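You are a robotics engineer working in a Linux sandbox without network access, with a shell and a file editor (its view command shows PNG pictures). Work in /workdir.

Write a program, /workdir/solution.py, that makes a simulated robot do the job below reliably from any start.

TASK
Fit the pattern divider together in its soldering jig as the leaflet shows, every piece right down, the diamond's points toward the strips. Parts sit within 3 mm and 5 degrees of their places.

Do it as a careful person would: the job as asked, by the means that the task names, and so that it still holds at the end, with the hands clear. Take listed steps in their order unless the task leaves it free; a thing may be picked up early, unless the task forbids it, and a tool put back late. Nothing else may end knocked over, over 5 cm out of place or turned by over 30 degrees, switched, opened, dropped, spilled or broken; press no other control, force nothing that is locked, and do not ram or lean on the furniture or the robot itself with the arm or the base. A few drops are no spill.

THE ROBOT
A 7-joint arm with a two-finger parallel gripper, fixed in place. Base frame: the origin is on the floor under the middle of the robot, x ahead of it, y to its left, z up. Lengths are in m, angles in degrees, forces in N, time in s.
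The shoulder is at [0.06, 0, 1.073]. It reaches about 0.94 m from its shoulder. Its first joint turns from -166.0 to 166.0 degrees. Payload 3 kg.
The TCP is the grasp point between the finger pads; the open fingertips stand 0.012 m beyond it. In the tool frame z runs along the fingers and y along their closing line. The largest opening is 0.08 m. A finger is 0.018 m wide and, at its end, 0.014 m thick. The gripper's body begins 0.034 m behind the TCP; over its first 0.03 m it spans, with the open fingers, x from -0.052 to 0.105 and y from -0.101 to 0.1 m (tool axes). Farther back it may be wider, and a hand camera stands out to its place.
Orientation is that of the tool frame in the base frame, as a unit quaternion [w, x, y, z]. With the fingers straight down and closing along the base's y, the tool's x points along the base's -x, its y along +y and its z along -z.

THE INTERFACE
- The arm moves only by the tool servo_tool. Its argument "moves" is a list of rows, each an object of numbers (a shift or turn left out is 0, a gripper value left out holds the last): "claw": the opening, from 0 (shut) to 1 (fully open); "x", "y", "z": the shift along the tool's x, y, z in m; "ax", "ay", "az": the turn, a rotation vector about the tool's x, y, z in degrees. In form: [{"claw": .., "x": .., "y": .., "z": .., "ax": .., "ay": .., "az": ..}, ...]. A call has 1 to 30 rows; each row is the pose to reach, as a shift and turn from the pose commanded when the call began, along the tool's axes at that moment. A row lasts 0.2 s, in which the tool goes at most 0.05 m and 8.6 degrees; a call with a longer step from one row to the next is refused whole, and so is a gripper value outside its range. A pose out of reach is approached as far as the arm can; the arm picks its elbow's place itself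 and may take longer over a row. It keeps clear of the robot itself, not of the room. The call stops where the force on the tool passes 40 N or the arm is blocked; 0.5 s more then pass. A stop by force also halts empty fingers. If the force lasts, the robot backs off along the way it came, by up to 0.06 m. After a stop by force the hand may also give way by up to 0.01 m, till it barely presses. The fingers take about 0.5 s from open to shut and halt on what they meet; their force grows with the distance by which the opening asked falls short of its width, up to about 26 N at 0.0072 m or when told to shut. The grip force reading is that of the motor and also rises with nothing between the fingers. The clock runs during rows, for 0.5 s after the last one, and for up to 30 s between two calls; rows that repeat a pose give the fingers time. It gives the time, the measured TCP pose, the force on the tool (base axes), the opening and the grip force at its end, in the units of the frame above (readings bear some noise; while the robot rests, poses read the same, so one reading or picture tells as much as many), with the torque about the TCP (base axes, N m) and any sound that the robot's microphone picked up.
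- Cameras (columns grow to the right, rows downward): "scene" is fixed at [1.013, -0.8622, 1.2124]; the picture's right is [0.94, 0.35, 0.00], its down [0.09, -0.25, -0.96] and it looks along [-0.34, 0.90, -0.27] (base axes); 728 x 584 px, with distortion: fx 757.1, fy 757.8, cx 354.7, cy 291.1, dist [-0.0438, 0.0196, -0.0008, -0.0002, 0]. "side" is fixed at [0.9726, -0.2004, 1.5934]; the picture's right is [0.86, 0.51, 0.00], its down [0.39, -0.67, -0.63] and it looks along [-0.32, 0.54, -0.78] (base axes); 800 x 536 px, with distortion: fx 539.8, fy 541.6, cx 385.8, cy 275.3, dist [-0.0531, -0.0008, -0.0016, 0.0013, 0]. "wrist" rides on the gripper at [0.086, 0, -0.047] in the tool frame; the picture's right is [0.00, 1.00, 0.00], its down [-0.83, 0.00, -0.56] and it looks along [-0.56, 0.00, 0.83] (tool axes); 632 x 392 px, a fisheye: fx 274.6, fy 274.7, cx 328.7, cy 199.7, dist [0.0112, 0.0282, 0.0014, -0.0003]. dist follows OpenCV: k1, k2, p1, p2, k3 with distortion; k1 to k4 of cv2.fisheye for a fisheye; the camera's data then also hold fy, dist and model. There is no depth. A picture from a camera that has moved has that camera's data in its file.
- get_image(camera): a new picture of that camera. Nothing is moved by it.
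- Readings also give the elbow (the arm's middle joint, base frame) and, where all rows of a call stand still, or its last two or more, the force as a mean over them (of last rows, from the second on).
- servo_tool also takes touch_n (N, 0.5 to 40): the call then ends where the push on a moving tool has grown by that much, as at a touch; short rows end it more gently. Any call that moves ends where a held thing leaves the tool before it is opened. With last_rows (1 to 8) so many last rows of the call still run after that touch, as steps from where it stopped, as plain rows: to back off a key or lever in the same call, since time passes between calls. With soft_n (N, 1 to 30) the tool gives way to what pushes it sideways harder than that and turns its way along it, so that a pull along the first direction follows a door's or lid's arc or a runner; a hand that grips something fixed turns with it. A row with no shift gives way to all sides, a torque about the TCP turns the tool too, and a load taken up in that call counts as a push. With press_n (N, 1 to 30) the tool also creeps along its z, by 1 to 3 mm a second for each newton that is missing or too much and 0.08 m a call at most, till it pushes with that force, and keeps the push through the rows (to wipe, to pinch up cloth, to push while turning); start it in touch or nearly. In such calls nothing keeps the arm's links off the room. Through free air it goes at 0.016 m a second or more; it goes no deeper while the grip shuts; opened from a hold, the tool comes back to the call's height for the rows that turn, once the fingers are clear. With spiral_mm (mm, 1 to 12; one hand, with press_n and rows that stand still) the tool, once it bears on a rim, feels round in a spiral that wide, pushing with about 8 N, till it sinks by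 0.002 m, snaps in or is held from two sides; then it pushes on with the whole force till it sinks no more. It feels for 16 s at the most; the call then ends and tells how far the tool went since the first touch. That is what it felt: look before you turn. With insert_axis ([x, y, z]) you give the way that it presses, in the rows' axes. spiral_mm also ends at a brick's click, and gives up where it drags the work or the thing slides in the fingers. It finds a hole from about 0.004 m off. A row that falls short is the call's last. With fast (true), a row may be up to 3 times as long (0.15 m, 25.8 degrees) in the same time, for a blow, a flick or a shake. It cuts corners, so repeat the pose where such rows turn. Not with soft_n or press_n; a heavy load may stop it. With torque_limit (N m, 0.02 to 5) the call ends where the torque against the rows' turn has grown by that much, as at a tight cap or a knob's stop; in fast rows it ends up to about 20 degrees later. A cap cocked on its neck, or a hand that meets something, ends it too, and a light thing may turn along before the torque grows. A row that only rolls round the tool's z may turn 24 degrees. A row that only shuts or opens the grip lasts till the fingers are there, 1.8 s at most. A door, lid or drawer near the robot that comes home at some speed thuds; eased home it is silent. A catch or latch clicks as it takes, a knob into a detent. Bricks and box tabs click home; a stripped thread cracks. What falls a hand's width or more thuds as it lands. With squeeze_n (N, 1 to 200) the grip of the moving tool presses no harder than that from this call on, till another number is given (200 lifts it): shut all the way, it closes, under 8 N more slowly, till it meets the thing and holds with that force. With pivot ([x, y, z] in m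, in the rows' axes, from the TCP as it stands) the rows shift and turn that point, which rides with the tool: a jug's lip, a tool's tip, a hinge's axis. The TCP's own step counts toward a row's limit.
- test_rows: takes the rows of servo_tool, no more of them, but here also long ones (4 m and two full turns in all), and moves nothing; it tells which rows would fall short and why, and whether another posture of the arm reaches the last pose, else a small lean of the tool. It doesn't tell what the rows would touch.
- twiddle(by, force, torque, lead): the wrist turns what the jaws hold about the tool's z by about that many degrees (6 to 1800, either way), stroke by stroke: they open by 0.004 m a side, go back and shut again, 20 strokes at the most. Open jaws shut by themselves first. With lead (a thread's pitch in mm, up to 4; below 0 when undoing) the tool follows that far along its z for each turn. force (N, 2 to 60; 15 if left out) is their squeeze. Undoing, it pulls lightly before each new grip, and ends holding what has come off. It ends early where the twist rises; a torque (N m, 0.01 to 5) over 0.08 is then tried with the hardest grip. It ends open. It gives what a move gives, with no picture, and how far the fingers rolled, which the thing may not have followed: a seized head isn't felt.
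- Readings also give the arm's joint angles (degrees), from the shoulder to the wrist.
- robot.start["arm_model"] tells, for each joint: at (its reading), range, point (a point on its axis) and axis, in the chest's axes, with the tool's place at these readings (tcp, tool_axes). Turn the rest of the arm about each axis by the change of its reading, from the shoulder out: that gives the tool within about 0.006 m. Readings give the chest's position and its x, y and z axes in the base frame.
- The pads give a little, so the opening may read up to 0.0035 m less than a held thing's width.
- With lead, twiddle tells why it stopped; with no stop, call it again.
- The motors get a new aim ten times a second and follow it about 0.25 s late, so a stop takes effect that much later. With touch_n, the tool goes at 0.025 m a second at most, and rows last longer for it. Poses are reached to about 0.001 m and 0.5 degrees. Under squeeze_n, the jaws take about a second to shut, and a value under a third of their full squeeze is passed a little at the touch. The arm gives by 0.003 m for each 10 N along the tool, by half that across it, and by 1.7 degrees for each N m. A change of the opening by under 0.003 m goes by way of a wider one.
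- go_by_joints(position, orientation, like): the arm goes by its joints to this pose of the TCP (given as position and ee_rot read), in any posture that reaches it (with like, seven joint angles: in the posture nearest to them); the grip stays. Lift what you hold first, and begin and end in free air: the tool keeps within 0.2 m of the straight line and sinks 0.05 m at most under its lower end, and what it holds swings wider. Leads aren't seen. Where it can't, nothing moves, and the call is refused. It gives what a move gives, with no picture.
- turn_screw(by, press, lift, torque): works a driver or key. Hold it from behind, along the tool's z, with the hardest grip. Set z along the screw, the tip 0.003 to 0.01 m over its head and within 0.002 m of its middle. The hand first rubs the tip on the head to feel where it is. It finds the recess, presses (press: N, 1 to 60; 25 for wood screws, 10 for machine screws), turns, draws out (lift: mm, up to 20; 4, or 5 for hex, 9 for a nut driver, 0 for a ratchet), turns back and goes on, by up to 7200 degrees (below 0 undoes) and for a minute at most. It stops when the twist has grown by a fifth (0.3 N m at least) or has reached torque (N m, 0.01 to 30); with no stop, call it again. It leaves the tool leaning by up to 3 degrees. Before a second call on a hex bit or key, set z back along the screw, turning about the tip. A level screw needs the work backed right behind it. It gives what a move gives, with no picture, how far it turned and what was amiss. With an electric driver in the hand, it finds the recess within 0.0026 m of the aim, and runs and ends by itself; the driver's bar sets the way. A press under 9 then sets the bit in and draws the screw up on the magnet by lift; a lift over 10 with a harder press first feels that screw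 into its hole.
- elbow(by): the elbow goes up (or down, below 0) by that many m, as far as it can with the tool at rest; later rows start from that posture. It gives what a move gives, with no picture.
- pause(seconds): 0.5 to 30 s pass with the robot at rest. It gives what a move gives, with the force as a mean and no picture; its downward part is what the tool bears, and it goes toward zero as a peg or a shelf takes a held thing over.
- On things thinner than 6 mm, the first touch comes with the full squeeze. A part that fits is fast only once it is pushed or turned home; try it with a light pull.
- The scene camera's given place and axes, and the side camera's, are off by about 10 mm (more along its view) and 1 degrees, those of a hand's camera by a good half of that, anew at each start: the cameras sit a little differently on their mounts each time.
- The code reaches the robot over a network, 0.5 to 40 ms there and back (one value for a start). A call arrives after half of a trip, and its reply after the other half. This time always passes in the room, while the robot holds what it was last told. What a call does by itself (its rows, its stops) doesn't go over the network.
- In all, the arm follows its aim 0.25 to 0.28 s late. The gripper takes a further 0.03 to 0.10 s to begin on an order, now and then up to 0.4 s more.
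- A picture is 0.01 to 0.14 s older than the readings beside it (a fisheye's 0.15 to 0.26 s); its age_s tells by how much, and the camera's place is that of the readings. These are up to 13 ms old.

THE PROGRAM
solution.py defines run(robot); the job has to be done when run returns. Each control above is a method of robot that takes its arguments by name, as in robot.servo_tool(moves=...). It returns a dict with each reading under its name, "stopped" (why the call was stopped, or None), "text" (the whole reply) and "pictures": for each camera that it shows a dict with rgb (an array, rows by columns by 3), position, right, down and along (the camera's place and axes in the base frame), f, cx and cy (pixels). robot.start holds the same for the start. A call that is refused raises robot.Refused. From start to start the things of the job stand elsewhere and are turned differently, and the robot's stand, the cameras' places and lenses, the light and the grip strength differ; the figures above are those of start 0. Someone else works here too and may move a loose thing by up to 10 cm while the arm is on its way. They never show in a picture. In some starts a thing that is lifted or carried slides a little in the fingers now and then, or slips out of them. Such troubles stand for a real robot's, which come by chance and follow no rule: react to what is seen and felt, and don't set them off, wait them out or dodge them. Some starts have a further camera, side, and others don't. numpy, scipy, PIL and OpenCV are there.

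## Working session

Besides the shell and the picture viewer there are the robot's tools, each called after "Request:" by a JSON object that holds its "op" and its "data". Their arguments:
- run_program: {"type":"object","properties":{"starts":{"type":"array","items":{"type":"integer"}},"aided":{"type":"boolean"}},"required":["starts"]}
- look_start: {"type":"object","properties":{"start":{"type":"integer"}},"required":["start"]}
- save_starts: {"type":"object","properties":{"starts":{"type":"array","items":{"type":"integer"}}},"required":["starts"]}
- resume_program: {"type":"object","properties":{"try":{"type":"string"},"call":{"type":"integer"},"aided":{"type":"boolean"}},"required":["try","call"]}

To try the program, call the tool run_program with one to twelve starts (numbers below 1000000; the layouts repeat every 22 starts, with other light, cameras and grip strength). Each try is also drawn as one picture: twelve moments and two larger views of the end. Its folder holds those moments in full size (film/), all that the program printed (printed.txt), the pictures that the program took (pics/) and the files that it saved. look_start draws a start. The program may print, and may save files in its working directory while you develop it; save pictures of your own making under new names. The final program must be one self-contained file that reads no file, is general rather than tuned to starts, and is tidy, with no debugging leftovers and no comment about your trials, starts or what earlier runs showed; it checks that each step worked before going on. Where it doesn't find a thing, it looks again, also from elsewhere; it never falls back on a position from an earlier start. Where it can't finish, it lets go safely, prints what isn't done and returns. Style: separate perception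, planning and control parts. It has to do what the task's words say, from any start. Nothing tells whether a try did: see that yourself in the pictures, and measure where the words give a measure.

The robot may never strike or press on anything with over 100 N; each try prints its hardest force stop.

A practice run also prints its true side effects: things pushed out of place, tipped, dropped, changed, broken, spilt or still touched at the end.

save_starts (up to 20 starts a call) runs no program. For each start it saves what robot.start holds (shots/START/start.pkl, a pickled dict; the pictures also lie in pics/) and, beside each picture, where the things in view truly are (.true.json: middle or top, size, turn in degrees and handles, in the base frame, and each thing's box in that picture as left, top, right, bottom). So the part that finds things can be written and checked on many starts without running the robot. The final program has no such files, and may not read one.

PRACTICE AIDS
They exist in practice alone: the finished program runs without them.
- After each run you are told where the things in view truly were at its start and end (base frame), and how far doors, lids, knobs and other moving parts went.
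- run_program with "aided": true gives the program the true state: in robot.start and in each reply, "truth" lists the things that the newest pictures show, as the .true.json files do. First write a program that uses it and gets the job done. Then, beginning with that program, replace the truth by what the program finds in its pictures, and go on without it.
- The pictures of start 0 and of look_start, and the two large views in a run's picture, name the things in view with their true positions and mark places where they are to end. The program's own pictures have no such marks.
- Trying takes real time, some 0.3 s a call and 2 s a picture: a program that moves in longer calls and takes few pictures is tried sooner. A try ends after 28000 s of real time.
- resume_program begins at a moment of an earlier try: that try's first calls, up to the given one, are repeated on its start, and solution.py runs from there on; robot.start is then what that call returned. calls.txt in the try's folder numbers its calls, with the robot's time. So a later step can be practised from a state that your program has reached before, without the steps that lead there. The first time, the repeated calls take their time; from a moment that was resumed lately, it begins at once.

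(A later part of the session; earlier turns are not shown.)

```bash
cd /workdir && cat src/d3_world.py src/g_job.py
```

```text
@dataclass(eq=False)
class Part:
    shape: Shape
    pose: np.ndarray
    views: list             # the pictures that show it in this pose
    presses: int = 0        # how often it has been pressed and felt to be right down in its seat
    misses: int = 0         # how often it could not be taken from here

    @property
    def place(self):
        return self.pose[:3, 3]

    @property
    def points(self):
        return apply(self.pose, self.shape.skin)


def lean_of(shape, pose):
    """Degrees by which a shape is off upright; a tube stands on either end."""
    return min(tilt(pose), 180 - tilt(pose)) if shape in TUBES else tilt(pose)


def misfit(shape, pose, seat):
    """How far a part is from a seat: sideways (m), upward (m), in its lean and its turn (degrees)."""
    local = invert(seat) @ pose
    height = apply(local, shape.skin)[:, 2].max() - shape.skin[:, 2].max()
    angle = 0.0 if shape is RING else abs(wrap(heading(local[:3, 0]), 90 if shape is DIAMOND else 180))
    return np.hypot(*local[:2, 3]), height, lean_of(shape, local), angle


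class World:
    """Where the things are, as far as the pictures have shown."""

    def __init__(self):
        self.jig = None
        self.racks = {}                     # by the shape of their strips
        self.parts = []
        self.clutter = np.zeros((0, 3))     # points on other things that stand up from the bench
        self.first_views = []               # from before anything was moved
        self.quality = 1.0                  # the jig's score: what a right fit reaches with this camera
        self.vain_searches = 0              # after each, a fainter sight of a fallen strip will do

    @property
    def ground(self):
        return self.jig[2, 3]

    def things(self, but=()):
        """The shapes and poses of all that is known, but for the given parts, JIG or RACK."""
        fixed = [(JIG, self.jig)] if self.jig is not None else []
        fixed += [(RACK, rack) for rack in self.racks.values()]
        return ([thing for thing in fixed if thing[0] not in but]
                + [(part.shape, part.pose) for part in self.parts if part not in but])

    def boxes(self, *but):
        return Boxes.union(shape.boxes.placed(pose) for shape, pose in self.things(but))

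    def points(self, *but):
        return np.concatenate([self.clutter] + [apply(pose, shape.skin) for shape, pose in self.things(but)])

    def missing(self):
        """The shapes of which not all parts are known."""
        return [shape for shape in SEATS if sum(part.shape is shape for part in self.parts) < len(SEATS[shape])]

    def loose(self):
        return [part for part in self.parts if self.seat_under(part) is None]

    def in_jig(self, part):
        return bool(np.all(np.abs(apply(invert(self.jig), part.points)[:, :2]) < 0.1, axis=1).any())

    def seat_under(self, part):
        """The seat that a part is in, though perhaps not right down."""
        for seat in SEATS[part.shape]:
            aside, height, lean, angle = misfit(part.shape, part.pose, self.jig @ seat)
            within = height < 0.6 * RIM[part.shape] and (angle < 12 or part.shape is DIAMOND)
            if within and aside < 6 * MM and lean < 18:
                return self.jig @ seat
        return None

    def is_home(self, part):
        """Whether a part is right down in a seat and turned as it should be."""
        seat = self.seat_under(part)
        if seat is None:
            return False
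        _, height, _, angle = misfit(part.shape, part.pose, seat)
        return height < 2 * MM and angle < 2.5 + part.presses / 2

    def open_seats(self, shape):
        """The seats of a shape that lack a part which is home."""
        home = [part.place for part in self.parts if part.shape is shape and self.is_home(part)]
        seats = [self.jig @ seat for seat in SEATS[shape]]
        return [seat for seat in seats if all(np.linalg.norm(seat[:3, 3] - place) > 0.02 for place in home)]

    def slot_under(self, part):
        """The rack's slot in which a strip stands."""
        for slot in [slot for rack in self.racks.values() for slot in rack_slots(rack) if part.shape in STRIPS]:
            aside, height, lean, angle = misfit(part.shape, part.pose, slot)
            if aside < 4 * MM and abs(height) < 2.5 * MM and lean < 18 and angle < 2:
                return slot
        return None

    def convincing(self, fit, score=0.72, detail=0.58, colour=0.25):
        return (fit.score > score * self.quality and fit.detail > detail * self.quality
                and fit.colour >= colour and fit.seen > 60)

    def confirm(self, part, views):
        """Check a part against new views and refine its pose. False if it is no longer there."""
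        shape, others = part.shape, self.boxes(part)
        fit = fit_edges(shape, part.pose, views, others, NEAR, (7, 3))
        if not self.convincing(fit, 0.6, 0.4, 0):
            return False
        if len(views) == 1 and separation(fit.pose, part.pose)[0] < 2.5 * MM:
            views = (views + part.views)[:5]
        fit = fit_edges(shape, fit.pose, views, others, FREE if len(views) > 1 else NEAR, (4, 3))
        berth = self.slot_under(part) if self.seat_under(part) is None else self.seat_under(part)
        if berth is not None:
            nearest = min(variants(shape, berth), key=lambda pose: separation(pose, part.pose)[1])
            if shape in TUBES:
                nearest = nearest @ turn("z", heading((invert(nearest) @ fit.pose)[:3, 0]))
            down = fit_edges(shape, nearest, views, others, STANDING if shape in TUBES else SLOTTED, (5, 3))
            if down.score > fit.score - 0.08 * self.quality * (1 + part.presses):
                fit = down
        part.pose, part.views = fit.pose, views
        return self.convincing(fit, 0.68, 0.45, 0)

    def move_jig(self, pose):
        """The jig takes the parts in it along."""
        for part in filter(self.in_jig, self.parts):
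            part.pose, part.views = pose @ invert(self.jig) @ part.pose, []
        self.jig = pose

    def jig_in_place(self, view, held):
        """Whether one view shows the jig where it is thought to be."""
        fit = fit_edges(JIG, self.jig, [view], Boxes.union([self.boxes(JIG), held]), FLAT, (10, 5, 3))
        distance, angle = separation(fit.pose, self.jig)
        return fit.score > 0.75 * self.quality and distance < 1.6 * MM and angle < 0.8

    def follow_jig(self, views):
        """Find the jig anew in several views. False if they do not show it."""
        others, floor = self.boxes(JIG), apply(self.jig, JIG_FLOOR * UP)
        fit = fit_edges(JIG, self.jig, views, others, FLAT, (5, 3))
        if fit.score < 0.9 * self.quality:
            pose = min(variants(JIG, find_jig(views, floor, None, SLIDING).pose),
                       key=lambda variant: separation(variant, self.jig)[1])
            rival = fit_edges(JIG, pose, views, others.placed(pose @ invert(self.jig)), FLAT, (5, 3))
            fit = rival if rival.score > fit.score + 0.05 else fit
        distance, angle = separation(fit.pose, self.jig)
        if fit.score > 0.7 * self.quality and (distance > MM or angle > 0.5):
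            self.move_jig(fit.pose)
        return fit.score > 0.7 * self.quality

    def follow_racks(self, views):
        """Correct the racks' poses, should the board have been shifted."""
        for shape, rack in self.racks.items():
            near, others = nearest_views(views, rack[:3, 3]), self.boxes(RACK)
            if len(near) > 2 and np.linalg.norm(near[2].eye - rack[:3, 3]) < 0.3:
                fit = fit_edges(RACK, rack, near, others, FLAT, (5, 3))
                if not self.convincing(fit, 0.86, 0.8, 0):
                    starts = [rack @ shift(x * MM, y * MM) for x in (-7, 0, 7) for y in range(-21, 22, 7)]
                    fit = max((fit_edges(RACK, start, near, others, FLAT, (5, 3)) for start in starts),
                              key=lambda fit: fit.score)
                if self.convincing(fit, 0.86, 0.8, 0):
                    self.racks[shape] = fit.pose

    def play(self, shape, seat, view, held):
        """How far the strips that guide a tube or the handle stand off from a seat, at their tops."""
        offset = np.zeros(3)
        for strip in self.parts if shape not in STRIPS else ():
            home = self.seat_under(strip)
            if strip.shape in STRIPS and home is not None:
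                along, across, _ = apply(invert(home), seat[:3, 3])
                span = GRID[3] if shape is HANDLE and strip.shape is LONG_STRIP else GRID[2]
                if abs(abs(across) - span * MM) < 5 * MM:
                    fit = fit_edges(strip.shape, home, [view], Boxes.union([self.boxes(strip), held]), SLOTTED, (4, 3))
                    top = apply(invert(home) @ fit.pose, (along, 0, PART_HEIGHT / 2))
                    offset += home[:3, 1] * np.clip(top[1], -2.5 * MM, 2.5 * MM) / 2
        return offset

    def adopt(self, fits, views):
        """Take the best convincing fits for missing parts, where nothing else is."""
        for fit in sorted(filter(self.convincing, fits), key=lambda fit: -fit.merit):
            part = Part(fit.shape, fit.pose, nearest_views(views, fit.pose[:3, 3]))
            shared = cKDTree(self.points(JIG)).query(part.points)[0] < 3.5 * MM
            gap, height = self.boxes().distance(part.points, 0.01), part.points[:, 2].min() - self.ground
            stable = fit.shape not in STRIPS or abs(tilt(fit.pose) - 90) < 25
            rests = gap > -4 * MM and height > -14 * MM and (gap < 5 * MM or stable and height < 5 * MM)
            if fit.shape in self.missing() and fit.witnesses > 1 and shared.mean() < 0.45 and rests:
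                self.parts.append(part)

    def find_strips(self, shape, views, ground, half_size):
        """Look in the rack's slots, then everywhere else."""
        if shape not in self.racks:
            strips = [fit for fit in strip_parts(shape, views, ground, half_size, self.things())
                      if self.convincing(fit) and tilt(fit.pose) < 20
                      and abs(fit.pose[2, 3] - PART_HEIGHT / 2 - self.ground) < 4 * MM]
            strips = sorted(strips, key=lambda fit: -fit.merit)[:2]
            merit, rack = max((find_rack(strip, views, ground, self.boxes()) for strip in strips),
                              key=lambda pair: pair[0], default=(0, None))
            if merit < 0.25 * self.quality ** 2:
                return
            self.racks[shape] = rack
        for slot in rack_slots(self.racks[shape]):
            near = nearest_views(views, slot[:3, 3], 5)
            if all(np.linalg.norm(part.place - slot[:3, 3]) > 6 * MM for part in self.parts):
                self.adopt([fit_edges(shape, slot, near, self.boxes(), SLOTTED, (5, 3))], near)
        if shape in self.missing():
            earlier = [view for view in self.first_views if view not in views]
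            bars = 0.95 - 0.11 * self.vain_searches, 0.85 - 0.13 * self.vain_searches
            self.adopt([fit for fit in strip_parts(shape, views, ground, half_size, self.things(), earlier)
                        if self.convincing(fit, *bars) and fit.seen > 400], views)

    def update(self, views, middle, half_size=0.2):
        """Check the known parts around middle against new views, and look there for missing ones."""
        ground = np.r_[middle[:2], self.ground]
        for part in list(self.parts):
            near = [view for view in nearest_views(views, part.place) if view not in part.views]
            if len(near) > 1 and np.linalg.norm(part.place - ground) < 0.7 * half_size:
                if not self.confirm(part, near):
                    self.parts.remove(part)
        for shapes in ([HANDLE], TUBES):
            wanted = [shape for shape in shapes if shape in self.missing()]
            if wanted:
                colour = wanted[0].colour
                known = Boxes.union(shape.boxes.placed(pose) for shape, pose in self.things() if shape.colour == colour)
                fresh = [view.discounting(colour, known) for view in views]
                self.adopt(coloured_parts(wanted, fresh, ground, half_size + 0.05, self.boxes()), views)
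        for shape in STRIPS:
            if shape in self.missing():
                self.find_strips(shape, views, ground, half_size)

    def note_clutter(self, marks):
        """Keep those marks as obstacles that stand clear of the ground and of the known things."""
        self.clutter = np.zeros((0, 3))
        apart = cKDTree(self.points()[:, :2]).query(marks[:, :2])[0] > 0.025
        self.clutter = marks[apart & (marks[:, 2] > self.ground + (0.015 if self.parts else 0.07))]

    def in_hand(self, shape, held, view):
        """A held part's pose in the tool's frame, after any slide. None if the view does not show it."""
        pose = view.tool @ held
        for pitches in ((0,), (-24, -12, 12, 24)):
            starts = [raised(view.tool @ turn("y", pitch) @ held, -drop * MM)
                      for pitch in pitches for drop in (0, 3, 6, 9, 12, 15)]
            fits = [fit_edges(shape, start, [view], None, PINCHED, (10, 5, 3)) for start in starts]
            fit = max(fits, key=lambda fit: fit.score - 2 * separation(fit.pose, pose)[0])
            if fit.score > 0.7 * self.quality:
                return invert(view.tool) @ fit.pose
        return None


# =============================================================================================
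# The job
# =============================================================================================

BENCH_HEIGHT = 0.75         # a usual one, only for the first look
MAX_STEPS, MAX_MISHAPS, MAX_DEAD_ENDS = 90, 18, 4


class Stuck(Exception):
    """The job cannot go on."""


class Job:
    def __init__(self, robot):
        self.robot, self.arm, self.world = robot, Arm(robot), World()
        self.planner = Planner(self.arm.reach, self.world)
        self.hands = Hands(self.arm, self.world, self.planner)
        self.dead_ends = 0      # how often in a row no next step was found

    def likely_places(self):
        """Where the first pictures suggest the jig, then places all along the arm's front."""
        shoulder = self.arm.reach.shoulder
        views = [View(picture, tool=self.arm.pose if name == "wrist" else None, opening=self.arm.opening)
                 for name, picture in self.robot.start["pictures"].items()]
        places = dark_squares(views, plan_grid(shoulder, 1.05, 8 * MM, BENCH_HEIGHT + JIG_FLOOR))
        places = [place for place in places if 0.3 < np.linalg.norm((place - shoulder)[:2]) < 0.9][:2]
        ahead = np.array([0.6, 0, BENCH_HEIGHT + JIG_FLOOR - shoulder[2]])
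        return places + [shoulder + turn("z", bearing)[:3, :3] @ ahead for bearing in (0, 35, -35, 70, -70)]

    def locate_jig(self):
        """Look from high up until the jig is found. Returns those views and the marks in them."""
        planner = self.planner
        for place in self.likely_places():
            views = self.hands.look_from([planner.outlook(planner.beside(place, 0, -0.04), 0.36, 0, 18)])
            for square in dark_squares(views, plan_grid(place, 0.45, 8 * MM, place[2]))[:1]:
                views += self.hands.look_from(
                    planner.outlook(planner.beside(square, side * 0.22, -0.08), 0.32, side * 20, 20)
                    for side in (1, -1))
                marks = calibrate_mount(views, square)
                middle = floor_level(marks, square)
                middle = next(iter(dark_squares(views, plan_grid(middle, 0.3, 6 * MM, middle[2]))), middle)
                fit = find_jig(views, middle)
                if fit.score > 0.4:
                    self.world.jig = fit.pose
                    return views, marks
        raise Stuck("the jig was not found")

    def survey(self):
        """Find the jig, calibrate the hand camera on it, and find the parts on both sides of it."""
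        world, planner, hands = self.world, self.planner, self.hands
        views, marks = self.locate_jig()
        world.note_clutter(marks)
        middle = apply(world.jig, JIG_FLOOR * UP)
        sides = [planner.beside(middle, side * 0.27, -0.03) for side in (-1, 1)]
        views += hands.look_from(planner.outlook(sides[0], 0.24, swing) for swing in (-65, 55))
        views += hands.look_from(planner.outlook(middle, 0.2, *attitude) for attitude in (
            (170, -5, 0), (90, 0, -25), (0, -12, 0), (0, 38, 0), (-80, 0, 25)))
        views += hands.look_from(planner.outlook(sides[1], 0.24, swing) for swing in (-55, 65))
        marks = calibrate_mount(views, middle)
        self.arm.bias = reading_bias(views)
        for view in views:
            view.tool = shift(*-self.arm.bias) @ view.tool
        middle = floor_level(marks, middle)
        fit = find_jig(nearest_views(views, middle, 7), middle)
        world.jig, world.quality, world.first_views = fit.pose, fit.score, views
        balance_colours(views, world.jig)
        for place in sides:
            world.update(views, place, 0.22)
        self.search()
        world.note_clutter(marks)

    def review(self, place):
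        """Look at a place from several sides, and bring what is known of it up to date."""
        world = self.world
        views = self.hands.look_from(self.planner.circuit(np.r_[place[:2], world.ground + 0.015]))
        if np.linalg.norm((place - world.jig[:3, 3])[:2]) < 0.13:
            world.follow_jig(views)
        world.follow_racks(views)
        world.update(views, place)

    def search(self, *places):
        """Look for missing parts: at the given places first, then all over the bench within reach."""
        middle = self.world.jig[:3, 3]
        around = [self.planner.beside(middle, left, out) for out in (0, -0.16) for left in (0, -0.25, 0.25, -0.42, 0.42)]
        for place in [*places, *around]:
            if self.world.missing():
                self.review(place)
        self.world.vain_searches = self.world.vain_searches + 1 if self.world.missing() else 0

    def adjust(self, part, seat):
        """Bring a part that is in its seat right down, or else turn it as it should be."""
        askew = part.shape is DIAMOND and misfit(DIAMOND, part.pose, seat)[1] < 2 * MM
        stroke = askew and self.planner.steering(part, seat)
        if stroke:
            self.hands.drag(stroke)
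            self.world.parts.remove(part)
            self.search(seat[:3, 3])
        else:
            self.hands.press_home(part, seat)

    def advance(self, shape):
        """One step toward having all parts of a shape in their seats."""
        world, hands = self.world, self.hands
        for part in world.parts:
            seat = world.seat_under(part)
            if part.shape is shape and seat is not None and not world.is_home(part):
                return self.adjust(part, seat)
        for _ in range(3):
            plan = self.planner.next_plan(shape)
            self.dead_ends = 0 if plan else self.dead_ends + 1
            if self.dead_ends > MAX_DEAD_ENDS:
                raise Stuck(f"there is no way to take a {shape.name} to its seat")
            if plan is None:
                places = [part.place for part in world.loose() if part.shape is shape]
                raise Mishap(f"no {shape.name} was found that the hand can take", [*places, world.jig[:3, 3]][0])
            if isinstance(plan, Stroke):
                hands.drag(plan)
                world.parts.remove(plan.part)
                return self.search(plan.goal[:3, 3])
            if hands.approach(plan):
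                break
        hands.take(plan)
        if plan.purpose == "park":
            hands.park(plan.goal)
            return self.search(plan.goal[:3, 3])
        if plan.purpose == "erect":
            hands.erect(plan)
            plan = self.planner.onward(hands.load.shape, hands.load.held, self.arm.place)
            if plan is None:
                raise Mishap(f"the {shape.name} cannot reach a seat as it is held", self.arm.place)
        return hands.seat(plan)

    def free_hand(self):
        """Put down what the fingers still hold, a pinched strip in a rack's slot. Returns where."""
        hands, load = self.hands, self.hands.load
        pinched = load.shape in STRIPS and self.arm.opening < 5 * MM
        goal = self.planner.free_slot(load.shape, load.held, hands.origin) if pinched else None
        if goal is None or not hands.insert(goal, RAIL_HEIGHT, 0.0, hands.hover(goal, RAIL_HEIGHT)):
            goal = self.planner.refuge(load.shape, load.held, self.arm.pose, self.arm.opening + 0.014, hands.origin)
            hands.park(goal)
        return goal[:3, 3]

    def recover(self, mishap):
        places = [self.free_hand()] if self.hands.load else []
        self.review(mishap.place)
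        self.search(*places, *[] if self.hands.origin is None else [self.hands.origin])

    def assemble(self):
        """Work through the leaflet's steps, and look over the jig after each."""
        world, mishaps, mishap, stage = self.world, 0, None, LONG_STRIP
        for _ in range(MAX_STEPS):
            try:
                if mishap:
                    self.recover(mishap)
                    mishap = None
                shape = next((shape for shape in SEATS if world.open_seats(shape)), None)
                if shape is not stage:
                    self.review(world.jig[:3, 3])
                    self.search()
                    stage = next((shape for shape in SEATS if world.open_seats(shape)), None)
                elif shape is None:
                    return
                else:
                    self.advance(shape)
            except Mishap as trouble:
                print(f"Mishap: {trouble}.")
                mishap, mishaps = trouble, mishaps + 1
                if mishaps > MAX_MISHAPS:
                    break
        raise Stuck("too many steps went wrong")

    def finish(self):
        """Leave with empty, open fingers well above the work."""
        try:
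            if self.hands.load:
                self.free_hand()
        except Mishap:
            if self.hands.load:
                self.arm.feel(raised(self.arm.pose, -0.12), 3, stride=5 * MM)
                self.hands.let_go()
        if self.world.jig is not None:
            self.arm.move(raised(self.arm.pose, max(self.world.ground + 0.2 - self.arm.place[2], 0)))
            self.arm.grip(FULL_OPENING)


def run(robot):
    job = Job(robot)
    try:
        job.survey()
        job.assemble()
        print("The divider is fitted together.")
    except (Stuck, Mishap, robot.Refused) as reason:
        print(f"Stopped: {reason}.")
        for shape, seats in SEATS.items():
            count = len(seats if job.world.jig is None else job.world.open_seats(shape))
            if count:
                print(f"Not fitted: {count} of {len(seats)} {shape.name} pieces.")
    job.finish()
```

```bash
cd /workdir && sed -n 1,300p src/e_plan.py
```

```text
# =============================================================================================
# Planning
# =============================================================================================

ARM_SPAN = 0.719                # from the shoulder to the wrist's centre, stretched out
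ROLL_RANGE = (-200.0, 110.0)    # the part of the last joint's range that is used


def stance(yaw, pitch=0.0, roll=0.0):
    """The tool pointing down, its camera on the side opposite to yaw, then leaned."""
    return turn("z", yaw) @ DOWN @ turn("y", pitch) @ turn("x", roll)


def split_stance(pose):
    """A tool's orientation as a lean (a level rotation vector) after a yaw in degrees."""
    axis = np.cross(-UP, pose[:3, 2])
    lean = unit(axis) * np.arctan2(np.linalg.norm(axis), -pose[2, 2])
    level = Rotation.from_rotvec(-lean).as_matrix() @ pose[:3, :3]
    return lean, heading(-level[:, 0])


class Reach:
    """What the arm can reach, and how it gets from one pose to another."""

    def __init__(self, start):
        joint = np.array(start["arm_model"]["point"][1])
        self.shoulder = np.array(start["chest position"]) + joint @ np.array(start["chest axes"])

    def wrist(self, tool):
        """The wrist's centre, from the shoulder."""
        way = tool[:3, 2]
        flange = tool[:3, 3] - 0.207 * way - self.shoulder
        return flange - 0.088 * unit(flange - (flange @ way) * way)

    def spare(self, tool):
        return ARM_SPAN - np.linalg.norm(self.wrist(tool))

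    def bearing(self, point):
        return heading(point - self.shoulder)

    def roll(self, tool):
        """About where the last joint stands at this pose."""
        middle = np.mean(ROLL_RANGE)
        return middle + wrap(heading(self.wrist(tool)) - split_stance(tool)[1] - middle)

    def allows(self, tool, spare=0.012):
        return self.spare(tool) > spare and ROLL_RANGE[0] < self.roll(tool) < ROLL_RANGE[1]

    def path(self, start, end, stride=0.04):
        """Poses along the straight way, turning in the sense that the last joint allows."""
        (first_lean, first_yaw), (last_lean, last_yaw) = split_stance(start), split_stance(end)
        swing = wrap(heading(self.wrist(end)) - heading(self.wrist(start))) - self.roll(end) + self.roll(start)
        swing += wrap(last_yaw - first_yaw - swing)
        angle = np.hypot(swing, np.degrees(np.linalg.norm(last_lean - first_lean)))
        count = int(max(np.linalg.norm(end[:3, 3] - start[:3, 3]) / stride, angle / 7.5)) + 1
        poses = []
        for share in np.arange(1, count + 1) / count:
            lean = Rotation.from_rotvec(first_lean + share * (last_lean - first_lean)).as_matrix()
            place = start[:3, 3] + share * (end[:3, 3] - start[:3, 3])
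            poses.append(frame(lean, place) @ stance(first_yaw + share * swing))
        return poses


@dataclass
class Grasp:
    hold: np.ndarray        # the tool in the frame of the hanging part
    width: float
    opening: float
    cost: float
    roll: float = 0.0       # the tool's further lean while it takes the part, in degrees
    tip: float = 0.0        # by how many degrees the part is let go short of upright
    drop: float = 0.0       # how far over its place the part is let go
    squeeze: float = FULL_SQUEEZE

    def pick(self, pose):
        return pose @ self.hold @ turn("x", self.roll)


def pinch(top, depth, place=0.0, pitch=0.0):
    """The tool whose fingertips reach a depth below a part's top (mm, and degrees)."""
    lowest = 12 * np.cos(np.radians(pitch)) + 9 * abs(np.sin(np.radians(pitch)))
    return shift(place * MM, 0, (top - depth + lowest) * MM) @ stance(0, pitch)


def upright_grasps(shape):
    """Ways to hold a part from above, so that it can go into its seat."""
    if shape in TUBES:
        width = TUBE_WIDTH[shape]
        return [Grasp(pinch(13, depth, 0, pitch), width, width + gap * MM,
                      abs(pitch) / 10 + (10 - depth) / 2 + (14 - gap) / 4, drop=(depth + 1.5) * MM)
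                for depth, pitch, gap in itertools.product((10, 6), range(-36, 37, 12), (14, 8))]
    if shape is HANDLE:
        width, top, places, rolls = 18 * MM, 31, (0, -14, 14, -28, 28), range(-20, 21, 4)
    else:
        width, top, places, rolls = 2 * MM, 13, (0, -10, 10, -36, 36, -50, 50), range(-8, 9, 4)
    return [Grasp(pinch(top, depth, place, pitch), width, width + gap * MM,
                  abs(place) / 8 + abs(pitch) / 10 + abs(roll) / 2 + (19 - depth) / 7 + (16 - gap) / 2, roll)
            for place, pitch, roll, depth, gap
            in itertools.product(places, range(-40, 41, 8), rolls, (19, 12), (16, 9))]


def side_grasps(shape, pitches, tips=(0,)):
    """Ways to hold a tube across its middle, or the handle by the end of a foot, from one side."""
    if shape is HANDLE:
        sites = [shift(75 * MM, 0, -26 * MM) @ turn("z", yaw) @ shift(14 * MM) for yaw in (-90, 90)]
        width, backs = 8 * MM, (0, 3, 6)
    else:
        sites, width, backs = [np.eye(4)], TUBE_WIDTH[shape], (0, 8, 17) if shape is RING else (0, 8, 16, 23)
    return [Grasp(site @ stance(0, pitch) @ shift(z=-back * MM), width, width + gap * MM,
                  tip / 15 + back / 4 + (14 - gap) / 4, tip=tip)
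            for site, pitch, tip, back, gap in itertools.product(sites, pitches, tips, backs, (14, 8))]


def turning_grasps(shape):
    """Ways to hold a tube or the handle that lies on its side, so that the wrist can stand it up."""
    if shape is HANDLE:
        return side_grasps(shape, range(55, 81, 5), (12, 20))
    return side_grasps(shape, range(30, 101, 10), (10, 20, 30))


def lying_grasps(shape):
    """Ways to hold a tube or the handle that lies on its side and is to be put down so."""
    if shape is HANDLE:
        grasps = side_grasps(shape, range(90, 141, 10))
    else:
        grasps = [Grasp(turn("x", 90) @ pinch(TUBE_WIDTH[shape] / 2 / MM, depth, 0, pitch), PART_HEIGHT,
                        PART_HEIGHT + gap * MM, abs(pitch) / 10 + (15 - depth) / 5 + (14 - gap) / 4)
                  for depth, pitch, gap in itertools.product((15, 10, 5), (0, -20, 20), (14, 7))]
    return grasps + [replace(grasp, hold=grasp.hold @ turn("z", 180)) for grasp in grasps]


def wall_grasps():
    """Ways to hold the diamond by one wall, with a finger inside it."""
    return [Grasp(shift(y=(15 - inward) * MM) @ pinch(13, 10), 2 * MM, 6 * MM, inward)
            for inward in (0.8, 1.0, 1.2, 1.4)]


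def edge_grasps():
    """Ways to hold a flat strip across its width. The very fingertips hold it only lightly, in its middle."""
    grasps = []
    for side, roll, place, pitch, depth, gap in itertools.product(
            (-90, 90), (0, -10, 10), (0, -10, 10, -36, 36), (0, -12, 12, -24, 24), (6, 2), (14, 7)):
        across, up = 26 * abs(np.cos(np.radians(roll))), 26 * abs(np.sin(np.radians(roll)))
        hold = turn("x", side + roll) @ pinch(1 - up / 2, depth, place, pitch)
        cost = abs(place) / 8 + abs(pitch) / 6 + (6 - depth) / 5 + (14 - gap) / 4 + abs(roll) / 5
        if depth > 2 or abs(place) <= (0 if pitch else 10):
            squeeze = FULL_SQUEEZE if depth > 2 else 10
            grasps.append(Grasp(hold, across * MM, (across + 2 + gap) * MM, cost, squeeze=squeeze))
    return grasps


def fingertips_on(point, yaw, pitch):
    """The tool with the lowest part of its shut fingertips on a point."""
    tool = stance(yaw, pitch)
    edge = np.array([-9 * MM * np.sign(round(tool[2, 0], 3)), 0, FINGERTIP])
    return shift(*(point - tool[:3, :3] @ edge)) @ tool


@dataclass
class Stroke:
    """The fingertips bear on a part and draw it along."""
    part: Part
    start: np.ndarray
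    end: np.ndarray
    opening: float = 0.0

    @property
    def goal(self):
        return self.end @ invert(self.start) @ self.part.pose


@dataclass
class Plan:
    purpose: str            # "seat", "park" or "erect"
    part: Part
    grasp: Grasp
    variant: np.ndarray     # turns the part's pose into the one that the grasp refers to
    goal: np.ndarray
    cost: float

    @property
    def pick(self):
        return self.grasp.pick(self.part.pose @ self.variant)


APPROACH = 0.05             # the straight way to a grasp, along the fingers
LAY_INSET = 5 * MM          # from the rails' ends to the middle of a strip that is laid flat on them
CAGE = 30.5 * MM            # an opening that leaves a flat strip a little play


class Planner:
    """Chooses viewpoints, grasps and ways, clear of the world's things and within the arm's reach."""

    def __init__(self, reach, world):
        self.reach, self.world = reach, world
        self.variety = itertools.cycle([(0.23, 0), (0.21, -20), (0.25, 10), (0.22, -10), (0.24, 15)])

    def outlook(self, target, distance, swing=0.0, pitch=12.0, roll=0.0):
        """A pose whose camera looks at target, drawn back toward the robot as far as needed."""
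        tool = stance(self.reach.bearing(target) + swing, pitch, roll)
        tool[:3, 3] = target - tool[:3, :3] @ (CAMERA_PLACE + CAMERA_AXIS * distance)
        hand, points = hand_boxes(FULL_OPENING), self.world.points()
        for _ in range(40):
            if self.reach.spare(tool) > 0.025 and hand.placed(tool).headroom(points, 0.04) < 0:
                break
            tool = shift(*0.01 * unit(self.reach.shoulder - tool[:3, 3])) @ tool
        return tool

    def circuit(self, target):
        """Four viewpoints around a place; each call gives slightly other ones."""
        distance, offset = next(self.variety)
        return [self.outlook(target, distance, swing + offset, pitch)
                for swing, pitch in ((-65, 4), (0, 28), (0, -12), (65, 4))]

    def beside(self, point, left, out=0.0):
        """The place to the left of a point and beyond it, as the robot sees it."""
        return point + turn("z", self.reach.bearing(point))[:3, :3] @ (out, left, 0)

    def way(self, start, end, opening, load=None, margin=0.02):
        """Poses from over start to over end, as high as the hand and its load (boxes) need."""
        poses = [start] + self.reach.path(start, end, 0.03)
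        if self.world.jig is None:
            return poses
        moving, points, rises = Boxes.union([hand_boxes(opening), load or Boxes()]), self.world.points(), []
        for pose in poses:
            boxes, near = moving.placed(pose), np.linalg.norm(points[:, :2] - pose[:2, 3], axis=1) < 0.22
            rises.append(max(boxes.headroom(points[near], margin), self.world.ground + margin - boxes.bottom(), 0))
        heights = np.array([pose[2, 3] for pose in poses])
        needed = np.where(np.array(rises) > 0, heights + rises, -np.inf)
        cruise = np.maximum(ndimage.maximum_filter1d(needed, 3, mode="nearest"), heights)
        return [raised(pose, rise) for pose, rise in zip(poses, cruise - heights)]

    def effort(self, tool):
        """How awkward a pose is for the arm."""
        lean = np.degrees(np.arccos(np.clip(-tool[2, 2], -1, 1)))
        return abs(self.reach.roll(tool) + 30) / 150 + 8 * abs(tool[2, 1]) + (lean / 35) ** 2

    def feasible(self, tool, opening, points, floor):
        """Whether the hand can come to a pose along its fingers, and leave it upward."""
        if tool[2, 2] > -0.45 or not all(map(self.reach.allows, (tool, raised(tool, 0.07)))):
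            return False
        hand, near = hand_boxes(opening), apply(invert(tool), points)
        near = near[(near[:, 2] < FINGERTIP + MM) & (np.abs(near[:, 0]) < 0.115) & (np.abs(near[:, 1]) < 0.115)]
        return (hand.placed(tool).bottom() > floor - 0.7 * MM and (not len(near) or min(
            hand.distance(near + (0, 0, back), 0.01) for back in (0, 0.012)) > 0.8 * MM))

    def graspable(self, tool, grasp, points, floor):
        """Whether the hand can come to a pose, and close there on nothing but its part."""
        return (self.feasible(tool, grasp.opening, points, floor)
                and finger_boxes(grasp.width).placed(tool).distance(points, 0.01) > -0.5 * MM)

    def transfer(self, purpose, part, grasps, goals, ignored=(), lean=180):
        """The plainest way to take a part that leans by less than lean to one of the goals, or None."""
        shape, points, best = part.shape, self.world.points(part, *ignored), None
        floor = min(self.world.ground, part.points[:, 2].min())
        turns = [variant for variant in variants(shape, np.eye(4)) if tilt(part.pose @ variant) < lean]
        grasps = sorted(grasps, key=lambda grasp: grasp.cost)[min(5 * part.misses, len(grasps) // 2):]
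        for grasp in grasps if turns and goals else ():
            if best and (ignored or grasp.cost + 0.5 > best.cost):
                break
            picks = sorted(((grasp.pick(part.pose @ v), v) for v in turns), key=lambda pair: self.effort(pair[0]))
            pick = next((pair for pair in picks if self.graspable(pair[0], grasp, points, floor)), None)
            put = pick and self.placing(shape, grasp, goals, points, part.place)
            if put:
                cost = grasp.cost + self.effort(pick[0]) + self.effort(put[0])
                if not best or cost < best.cost:
                    best = Plan(purpose, part, grasp, pick[1], put[1], cost)
        return best

    def placing(self, shape, grasp, goals, points, origin):
        """The easiest near goal for a part in a grasp: the tool's pose and the part's, or None."""
        options = []
        for goal in goals:
            if grasp.tip:
                goal = goal @ grasp.hold @ turn("y", -grasp.tip) @ invert(grasp.hold)
                goal = raised(goal, self.world.ground - shape.boxes.placed(goal).bottom())
            options.append((raised(goal @ grasp.hold, grasp.drop), goal))
        options.sort(key=lambda pair: self.effort(pair[0]) + 3 * np.linalg.norm(pair[1][:3, 3] - origin))
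        opening = grasp.width + 8 * MM
        return next((pair for pair in options if self.feasible(pair[0], opening, points, self.world.ground)), None)

    def vacant(self, shape, poses, points, margin=4 * MM):
        """Those poses to which a part can be lowered without meeting anything."""
        tree, radius = cKDTree(points[:, :2]), np.linalg.norm(shape.skin, axis=1).max() + 2 * margin
        return [pose for pose in poses if shape.boxes.placed(raised(pose, margin + 3 * MM)).headroom(
            points[tree.query_ball_point(pose[:2, 3], radius)], margin) < 0]

    def seat_goals(self, shape, ignored=()):
        """A shape's poses in the open seat, farthest from the robot and the rack, that no stray part blocks."""
        world = self.world
        strays = [part.points for part in world.parts if part not in ignored and world.seat_under(part) is None]
        seats = self.vacant(shape, world.open_seats(shape), np.concatenate([world.clutter, *strays]))
        sources = np.array([self.reach.shoulder, world.racks.get(shape, world.jig)[:3, 3]])
        seats.sort(key=lambda seat: -np.linalg.norm(sources - seat[:3, 3], axis=1).sum())
        return [pose for seat in seats[:1] for pose in variants(shape, seat) if tilt(pose) < 90]

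    def parking_goals(self, shape, ignored=()):
        """Free poses for a strip flat across a rack, or for another part in a rack or before it."""
```

```bash
cd /workdir && sed -n 300,515p src/e_plan.py
```

```text
        """Free poses for a strip flat across a rack, or for another part in a rack or before it."""
        poses = []
        for rack in self.world.racks.values():
            if shape in STRIPS:
                poses += [rack @ shift(0, y * MM, RAIL_HEIGHT + 5 * MM) @ turn("z", yaw) @ turn("x", side)
                          for y in (-42, 42, 0) for yaw in (0, 180) for side in (-90, 90)]
            else:
                front = max((rack @ turn("z", yaw) for yaw in range(0, 360, 90)),
                            key=lambda pose: pose[:3, 0] @ (self.reach.shoulder - pose[:3, 3]))
                places = [rack @ shift(y=y * MM) for y in (0, -45, 45)]
                places += [front @ shift(0.14, y * MM) for y in (0, -60, 60)]
                poses += [place @ shift(z=-shape.skin[:, 2].min()) @ turn("z", yaw)
                          for place in places for yaw in range(0, 360, 30)]
        return self.vacant(shape, poses, self.world.points(*ignored), 12 * MM)

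    def lying_goals(self, shape, ignored):
        """Free poses in which a tube or the handle lies on its side, where the hand can then stand it up."""
        world, angle = self.world, HANDLE_REST if shape is HANDLE else 90
        poses = [goal @ turn("x", side * angle) for goal in self.parking_goals(shape, ignored) for side in (-1, 1)]
        poses = [raised(pose, world.ground - shape.boxes.placed(pose).bottom()) for pose in poses]
        points, grasp = world.points(*ignored), side_grasps(shape, [70])[0]
        holds = [variant @ grasp.hold for variant in variants(shape, np.eye(4))]
        return [pose for pose in poses if any(
            self.feasible(tool, grasp.opening, points, world.ground) and self.effort(tool) < 1.7
            for tool in pose @ np.array(holds))]

    def rail_ends(self):
        """Frames on the board between the rails' ends, with y pointing into the rack."""
        return [rack @ turn("z", yaw) @ shift(y=-RAIL_END)
                for rack in self.world.racks.values() for yaw in (0, 180)]

    def erecting_goals(self, part, ignored=()):
        """Poses of a flat strip over rail ends at which there is room to stand it up."""
        points, goals = self.world.points(part, *ignored), []
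        room = Boxes.spanning((-96, 96, -24, -3, 4, 30), (-96, 96, -3, 22, 12, 30))
        for end in self.rail_ends():
            tools = [end @ shift(0, -MM, FINGERTIP + 1.5 * MM) @ stance(yaw) for yaw in (0, 180)]
            if (room.placed(end).distance(points, 0.01) > 0 and self.toward_board(end)
                    and any(self.feasible(tool, CAGE + 16 * MM, points, self.world.ground) for tool in tools)):
                flat = end @ shift(0, LAY_INSET, RAIL_HEIGHT + MM) @ turn("x", -90)
                goals += variants(part.shape, flat)
        return goals

    def toward_board(self, end):
        """Whether rail ends face the jig or the robot, where the board goes on before them."""
        aims = (self.world.jig[:2, 3], self.reach.shoulder[:2])
        return any(unit(aim - end[:2, 3]) @ -end[:2, 1] > 0.7 for aim in aims)

    def for_part(self, part, ignored=()):
        """A plan that seats a part, or else one that stands it up or takes it out of a cramped place."""
        shape, both = part.shape, (part, *ignored)
        plan = self.transfer("seat", part, upright_grasps(shape), self.seat_goals(shape, both), ignored,
                             50 if shape in TUBES else 28)
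        if plan:
            return plan
        if shape in STRIPS:
            if abs(tilt(part.pose) - 90) < 35:
                plan = self.transfer("erect", part, edge_grasps(), self.erecting_goals(part, ignored), ignored)
        elif lean_of(shape, part.pose) > 15:
            plan = (self.transfer("park", part, turning_grasps(shape), self.parking_goals(shape, both), ignored)
                    or self.transfer("park", part, lying_grasps(shape), self.lying_goals(shape, both), ignored))
        elif shape is DIAMOND and self.world.in_jig(part):
            plan = self.transfer("park", part, wall_grasps(), self.parking_goals(shape, both), ignored, 15)
        if plan:
            plan.cost += 20
        return plan

    def movable(self, part):
        """The loose parts that can be put aside for the sake of this one."""
        return [other for other in self.world.loose() if other is not part and other.shape not in STRIPS]

    def clearing(self, part, planning):
        """A plan that puts aside a loose part which is in the way of what planning finds for this one."""
        blockers = self.movable(part)
        wanted = planning(part, blockers)
        if not wanted:
            return None
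        for other in sorted(blockers, key=lambda other: -np.linalg.norm(other.place - part.place)):
            rest = [blocker for blocker in blockers if blocker is not other]
            plan = planning(part, rest)
            blockers, wanted = (rest, plan) if plan else (blockers, wanted)
        for other in blockers:
            busy = np.array([other.place, part.place, wanted.goal[:3, 3]])
            goals = [goal for goal in self.parking_goals(other.shape, [other])
                     if np.linalg.norm(busy - goal[:3, 3], axis=1).min() > 0.115]
            plan = (self.transfer("park", other, upright_grasps(other.shape), goals, lean=45)
                    or self.transfer("park", other, turning_grasps(other.shape), goals))
            if plan:
                return plan
        return None

    def touches(self, point, yaws, points):
        """The poses, the plainest first, in which the shut fingertips can bear on a point."""
        tools = [fingertips_on(point, yaw, pitch) for yaw in yaws for pitch in (0, -10, 10, -20, 20)]
        tools.sort(key=lambda tool: self.effort(tool) + tilt(tool @ DOWN) / 10)
        return (tool for tool in tools if self.feasible(raised(tool, 2 * MM), 0.0, points, point[2] - 5 * MM))

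    def pinchable(self, level, points):
        """Whether the fingers have room to spare around the middle of a flat strip along a level frame."""
        return any(all(self.feasible(level @ turn("z", yaw) @ pinch(1, 2, place, pitch), 46 * MM, points, -np.inf)
                       for place in (-8, 8)) for pitch in (0, -12, 12) for yaw in (0, 180))

    def drifts(self, part, points):
        """Level shifts, the short and inward ones first, that bring a fallen strip to where it can be pinched."""
        half = part.shape.skin[:, 0].max() / MM - 3
        plate = Boxes.spanning((-half, half, -1, 1, -10, 10)).placed(part.pose)
        level = shift(*part.place - UP * 0.012 * abs(part.pose[2, 2])) @ turn("z", heading(part.pose[:3, 0]))
        homes = np.array([self.world.jig, *self.world.racks.values()])[:, :3, 3]
        limit = max(np.linalg.norm(homes - part.place, axis=1).min(), 0.21)
        drifts = []
        for angle in np.arange(0, 360, 22.5):
            way = (level @ turn("z", angle))[:3, 0]
            outward = max(way @ unit((part.place - self.reach.shoulder) * (1, 1, 0)), 0)
            for distance in np.arange(1, 24) * 8 * MM:
                move = shift(*way * distance)
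                if (plate.placed(move).headroom(points, 0.0) > 3.5 * MM
                        or np.linalg.norm(homes - apply(move, part.place), axis=1).min() > limit):
                    break
                if distance > 0.01 + 0.025 * abs(part.pose[2, 2]) and self.pinchable(move @ level, points):
                    drifts.append((distance + 0.1 * outward, way * distance))
                    break
        return [drift for _, drift in sorted(drifts, key=lambda pair: pair[0])]

    def dragging(self, part, ignored=()):
        """A stroke that draws a fallen strip out of a cramped place and topples it if it stands, or None."""
        if part.shape not in STRIPS or self.world.slot_under(part) is not None:
            return None
        points, yaw = self.world.points(part, *ignored), heading(part.pose[:3, 0])
        points = points[np.linalg.norm(points - part.place, axis=1) < 0.4]
        upward = part.pose[:3, 2] * np.sign(part.pose[2, 2])
        downhill = -unit(upward * (1, 1, 0)) * upward[2]
        offsets = [upward * PART_HEIGHT / 2 + downhill * k * MM for k in (0, 6) if upward[2] > 0.7]
        for drift in self.drifts(part, points)[part.misses:]:
            for offset, place in itertools.product([*offsets, 0.01 * downhill + MM * UP], (0, -30, 30, -55, 55)):
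                spot = apply(part.pose, (place * MM, 0, 0)) + offset
                for tool in self.touches(spot, yaw + np.arange(0, 360, 90), points):
                    if all(self.feasible(shift(*drift * share + 2 * MM * UP) @ tool, 0.0, points, spot[2] - 5 * MM)
                           for share in np.linspace(1, 0, 8)):
                        return Stroke(part, tool, shift(*drift) @ tool)
        return None

    def pressing(self, part):
        """The poses in which the fingertips can press a part down in its seat: on its peak, or at both ends."""
        shape, points = part.shape, self.world.points(part)
        if shape in TUBES:
            sides, yaws = [[part.points[part.points[:, 2].argmax()]]], np.arange(0, 360, 45)
        else:
            places = (50, 70, 36) if shape in STRIPS else (30,)
            sides = [[apply(part.pose, (side * place * MM, 0, shape.skin[:, 2].max())) for place in places]
                     for side in (-1, 1)]
            yaws = heading(part.pose[:3, 0]) + np.array([45, 90, 135, 225, 270, 315])
        tools = [next((tool for spot in side for tool in self.touches(spot, yaws, points)), None) for side in sides]
        return sorted((tool for tool in tools if tool is not None), key=lambda tool: -tool[2, 3])

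    def steering(self, part, goal):
        """A stroke that bears on the diamond in a cell and slides and turns it to a pose, or None."""
        error = wrap(heading(part.pose[:3, 0]) - heading(goal[:3, 0]), 90)
        ends = [goal @ shift(z=PART_HEIGHT / 2 + FINGERTIP) @ stance(yaw) for yaw in range(0, 360, 90)]
        for end in sorted(ends, key=self.effort):
            start = nudge(end, np.r_[(part.place - goal[:3, 3]) * (1, 1, 0), UP * np.radians(error)])
            if self.feasible(raised(start, 2 * MM), 6 * MM, self.world.points(part), self.world.ground):
                return Stroke(part, start, end, 6 * MM)
        return None

    def shoving(self, part):
        """A stroke that sets the diamond against one side of a wrong cell, to leave room for a finger."""
        x, y, z = apply(invert(self.world.jig), part.place)
        if max(abs(x), abs(y)) > GRID[3] * MM or abs(z - LEVEL_IN_JIG) > 2 * MM:
            return None
        cell = self.world.jig @ shift(*np.round(np.array([x, y]) / 0.05) * 0.05, LEVEL_IN_JIG)
        sides = [cell @ turn("z", yaw) @ shift(10 * MM) for yaw in range(0, 360, 90)]
        return self.steering(part, min(sides, key=lambda side: np.linalg.norm(side[:3, 3] - part.place)))

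    def making_room(self, part):
        """A plan or a stroke after which a part may be taken, or None."""
        plan = self.clearing(part, self.for_part) or (self.shoving(part) if part.shape is DIAMOND else None)
        if plan or part.shape not in STRIPS or not self.erecting_goals(part, self.movable(part)):
            return plan
        return self.dragging(part) or self.clearing(part, self.dragging)

    def next_plan(self, shape):
        """What to do next for a shape: strays leave the jig first, and room is made where there is none."""
        wanted = [part for part in self.world.loose() if part.shape is shape]
        strays = list(filter(self.world.in_jig, wanted))
        nearness = 60 if shape in STRIPS else 1     # emptying a rack from its front frees the rails' ends
        for group in (strays, [part for part in wanted if part not in strays]):
            plans = list(filter(None, map(self.for_part, group)))
            plans.sort(key=lambda plan: plan.cost + nearness * np.linalg.norm(plan.part.place - self.reach.shoulder))
            plan = next(itertools.chain(plans, filter(None, map(self.making_room, group))), None)
            if plan:
                return plan
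        return None

    def onward(self, shape, held, origin):
        """A plan that seats a strip which is already in the fingers, or None."""
        grasp = Grasp(invert(held), 2 * MM, 0.0, 0.0, drop=2 * MM)
        put = self.placing(shape, grasp, self.seat_goals(shape), self.world.points(), origin)
        return put and Plan("seat", None, Grasp(grasp.hold, 2 * MM, 0.0, 0.0), np.eye(4), put[1], 0.0)

    def free_slot(self, shape, held, origin):
        """The pose in a rack's free slot to which a pinched strip can go back, or None."""
        slots = [slot for rack in self.world.racks.values() for slot in rack_slots(rack)]
        points = self.world.points()
        goals = [pose for slot in slots for pose in variants(shape, slot)
                 if self.vacant(shape, [raised(pose, RAIL_HEIGHT)], points)]
        put = self.placing(shape, Grasp(invert(held), 2 * MM, 0.0, 0.0, drop=4 * MM), goals, points, origin)
        return put and put[1]

    def refuge(self, shape, held, tool, opening, origin):
        """A pose, leaning as it does now, in which to put down a held part: in free room, or where it was."""
        lean = turn("z", -heading((tool @ held)[:3, 0])) @ frame((tool @ held)[:3, :3])
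        goals = self.parking_goals(shape) or [shift(*origin) @ turn("z", yaw) for yaw in range(0, 360, 30)]
        poses = [shift(*goal[:3, 3]) @ turn("z", heading(goal[:3, 0])) @ lean for goal in goals]
        points = self.world.points()
        return min(poses, key=lambda pose: self.effort(pose @ invert(held)) + 10 * (
            not self.feasible(raised(pose @ invert(held), 5 * MM), opening, points, self.world.ground)))
```

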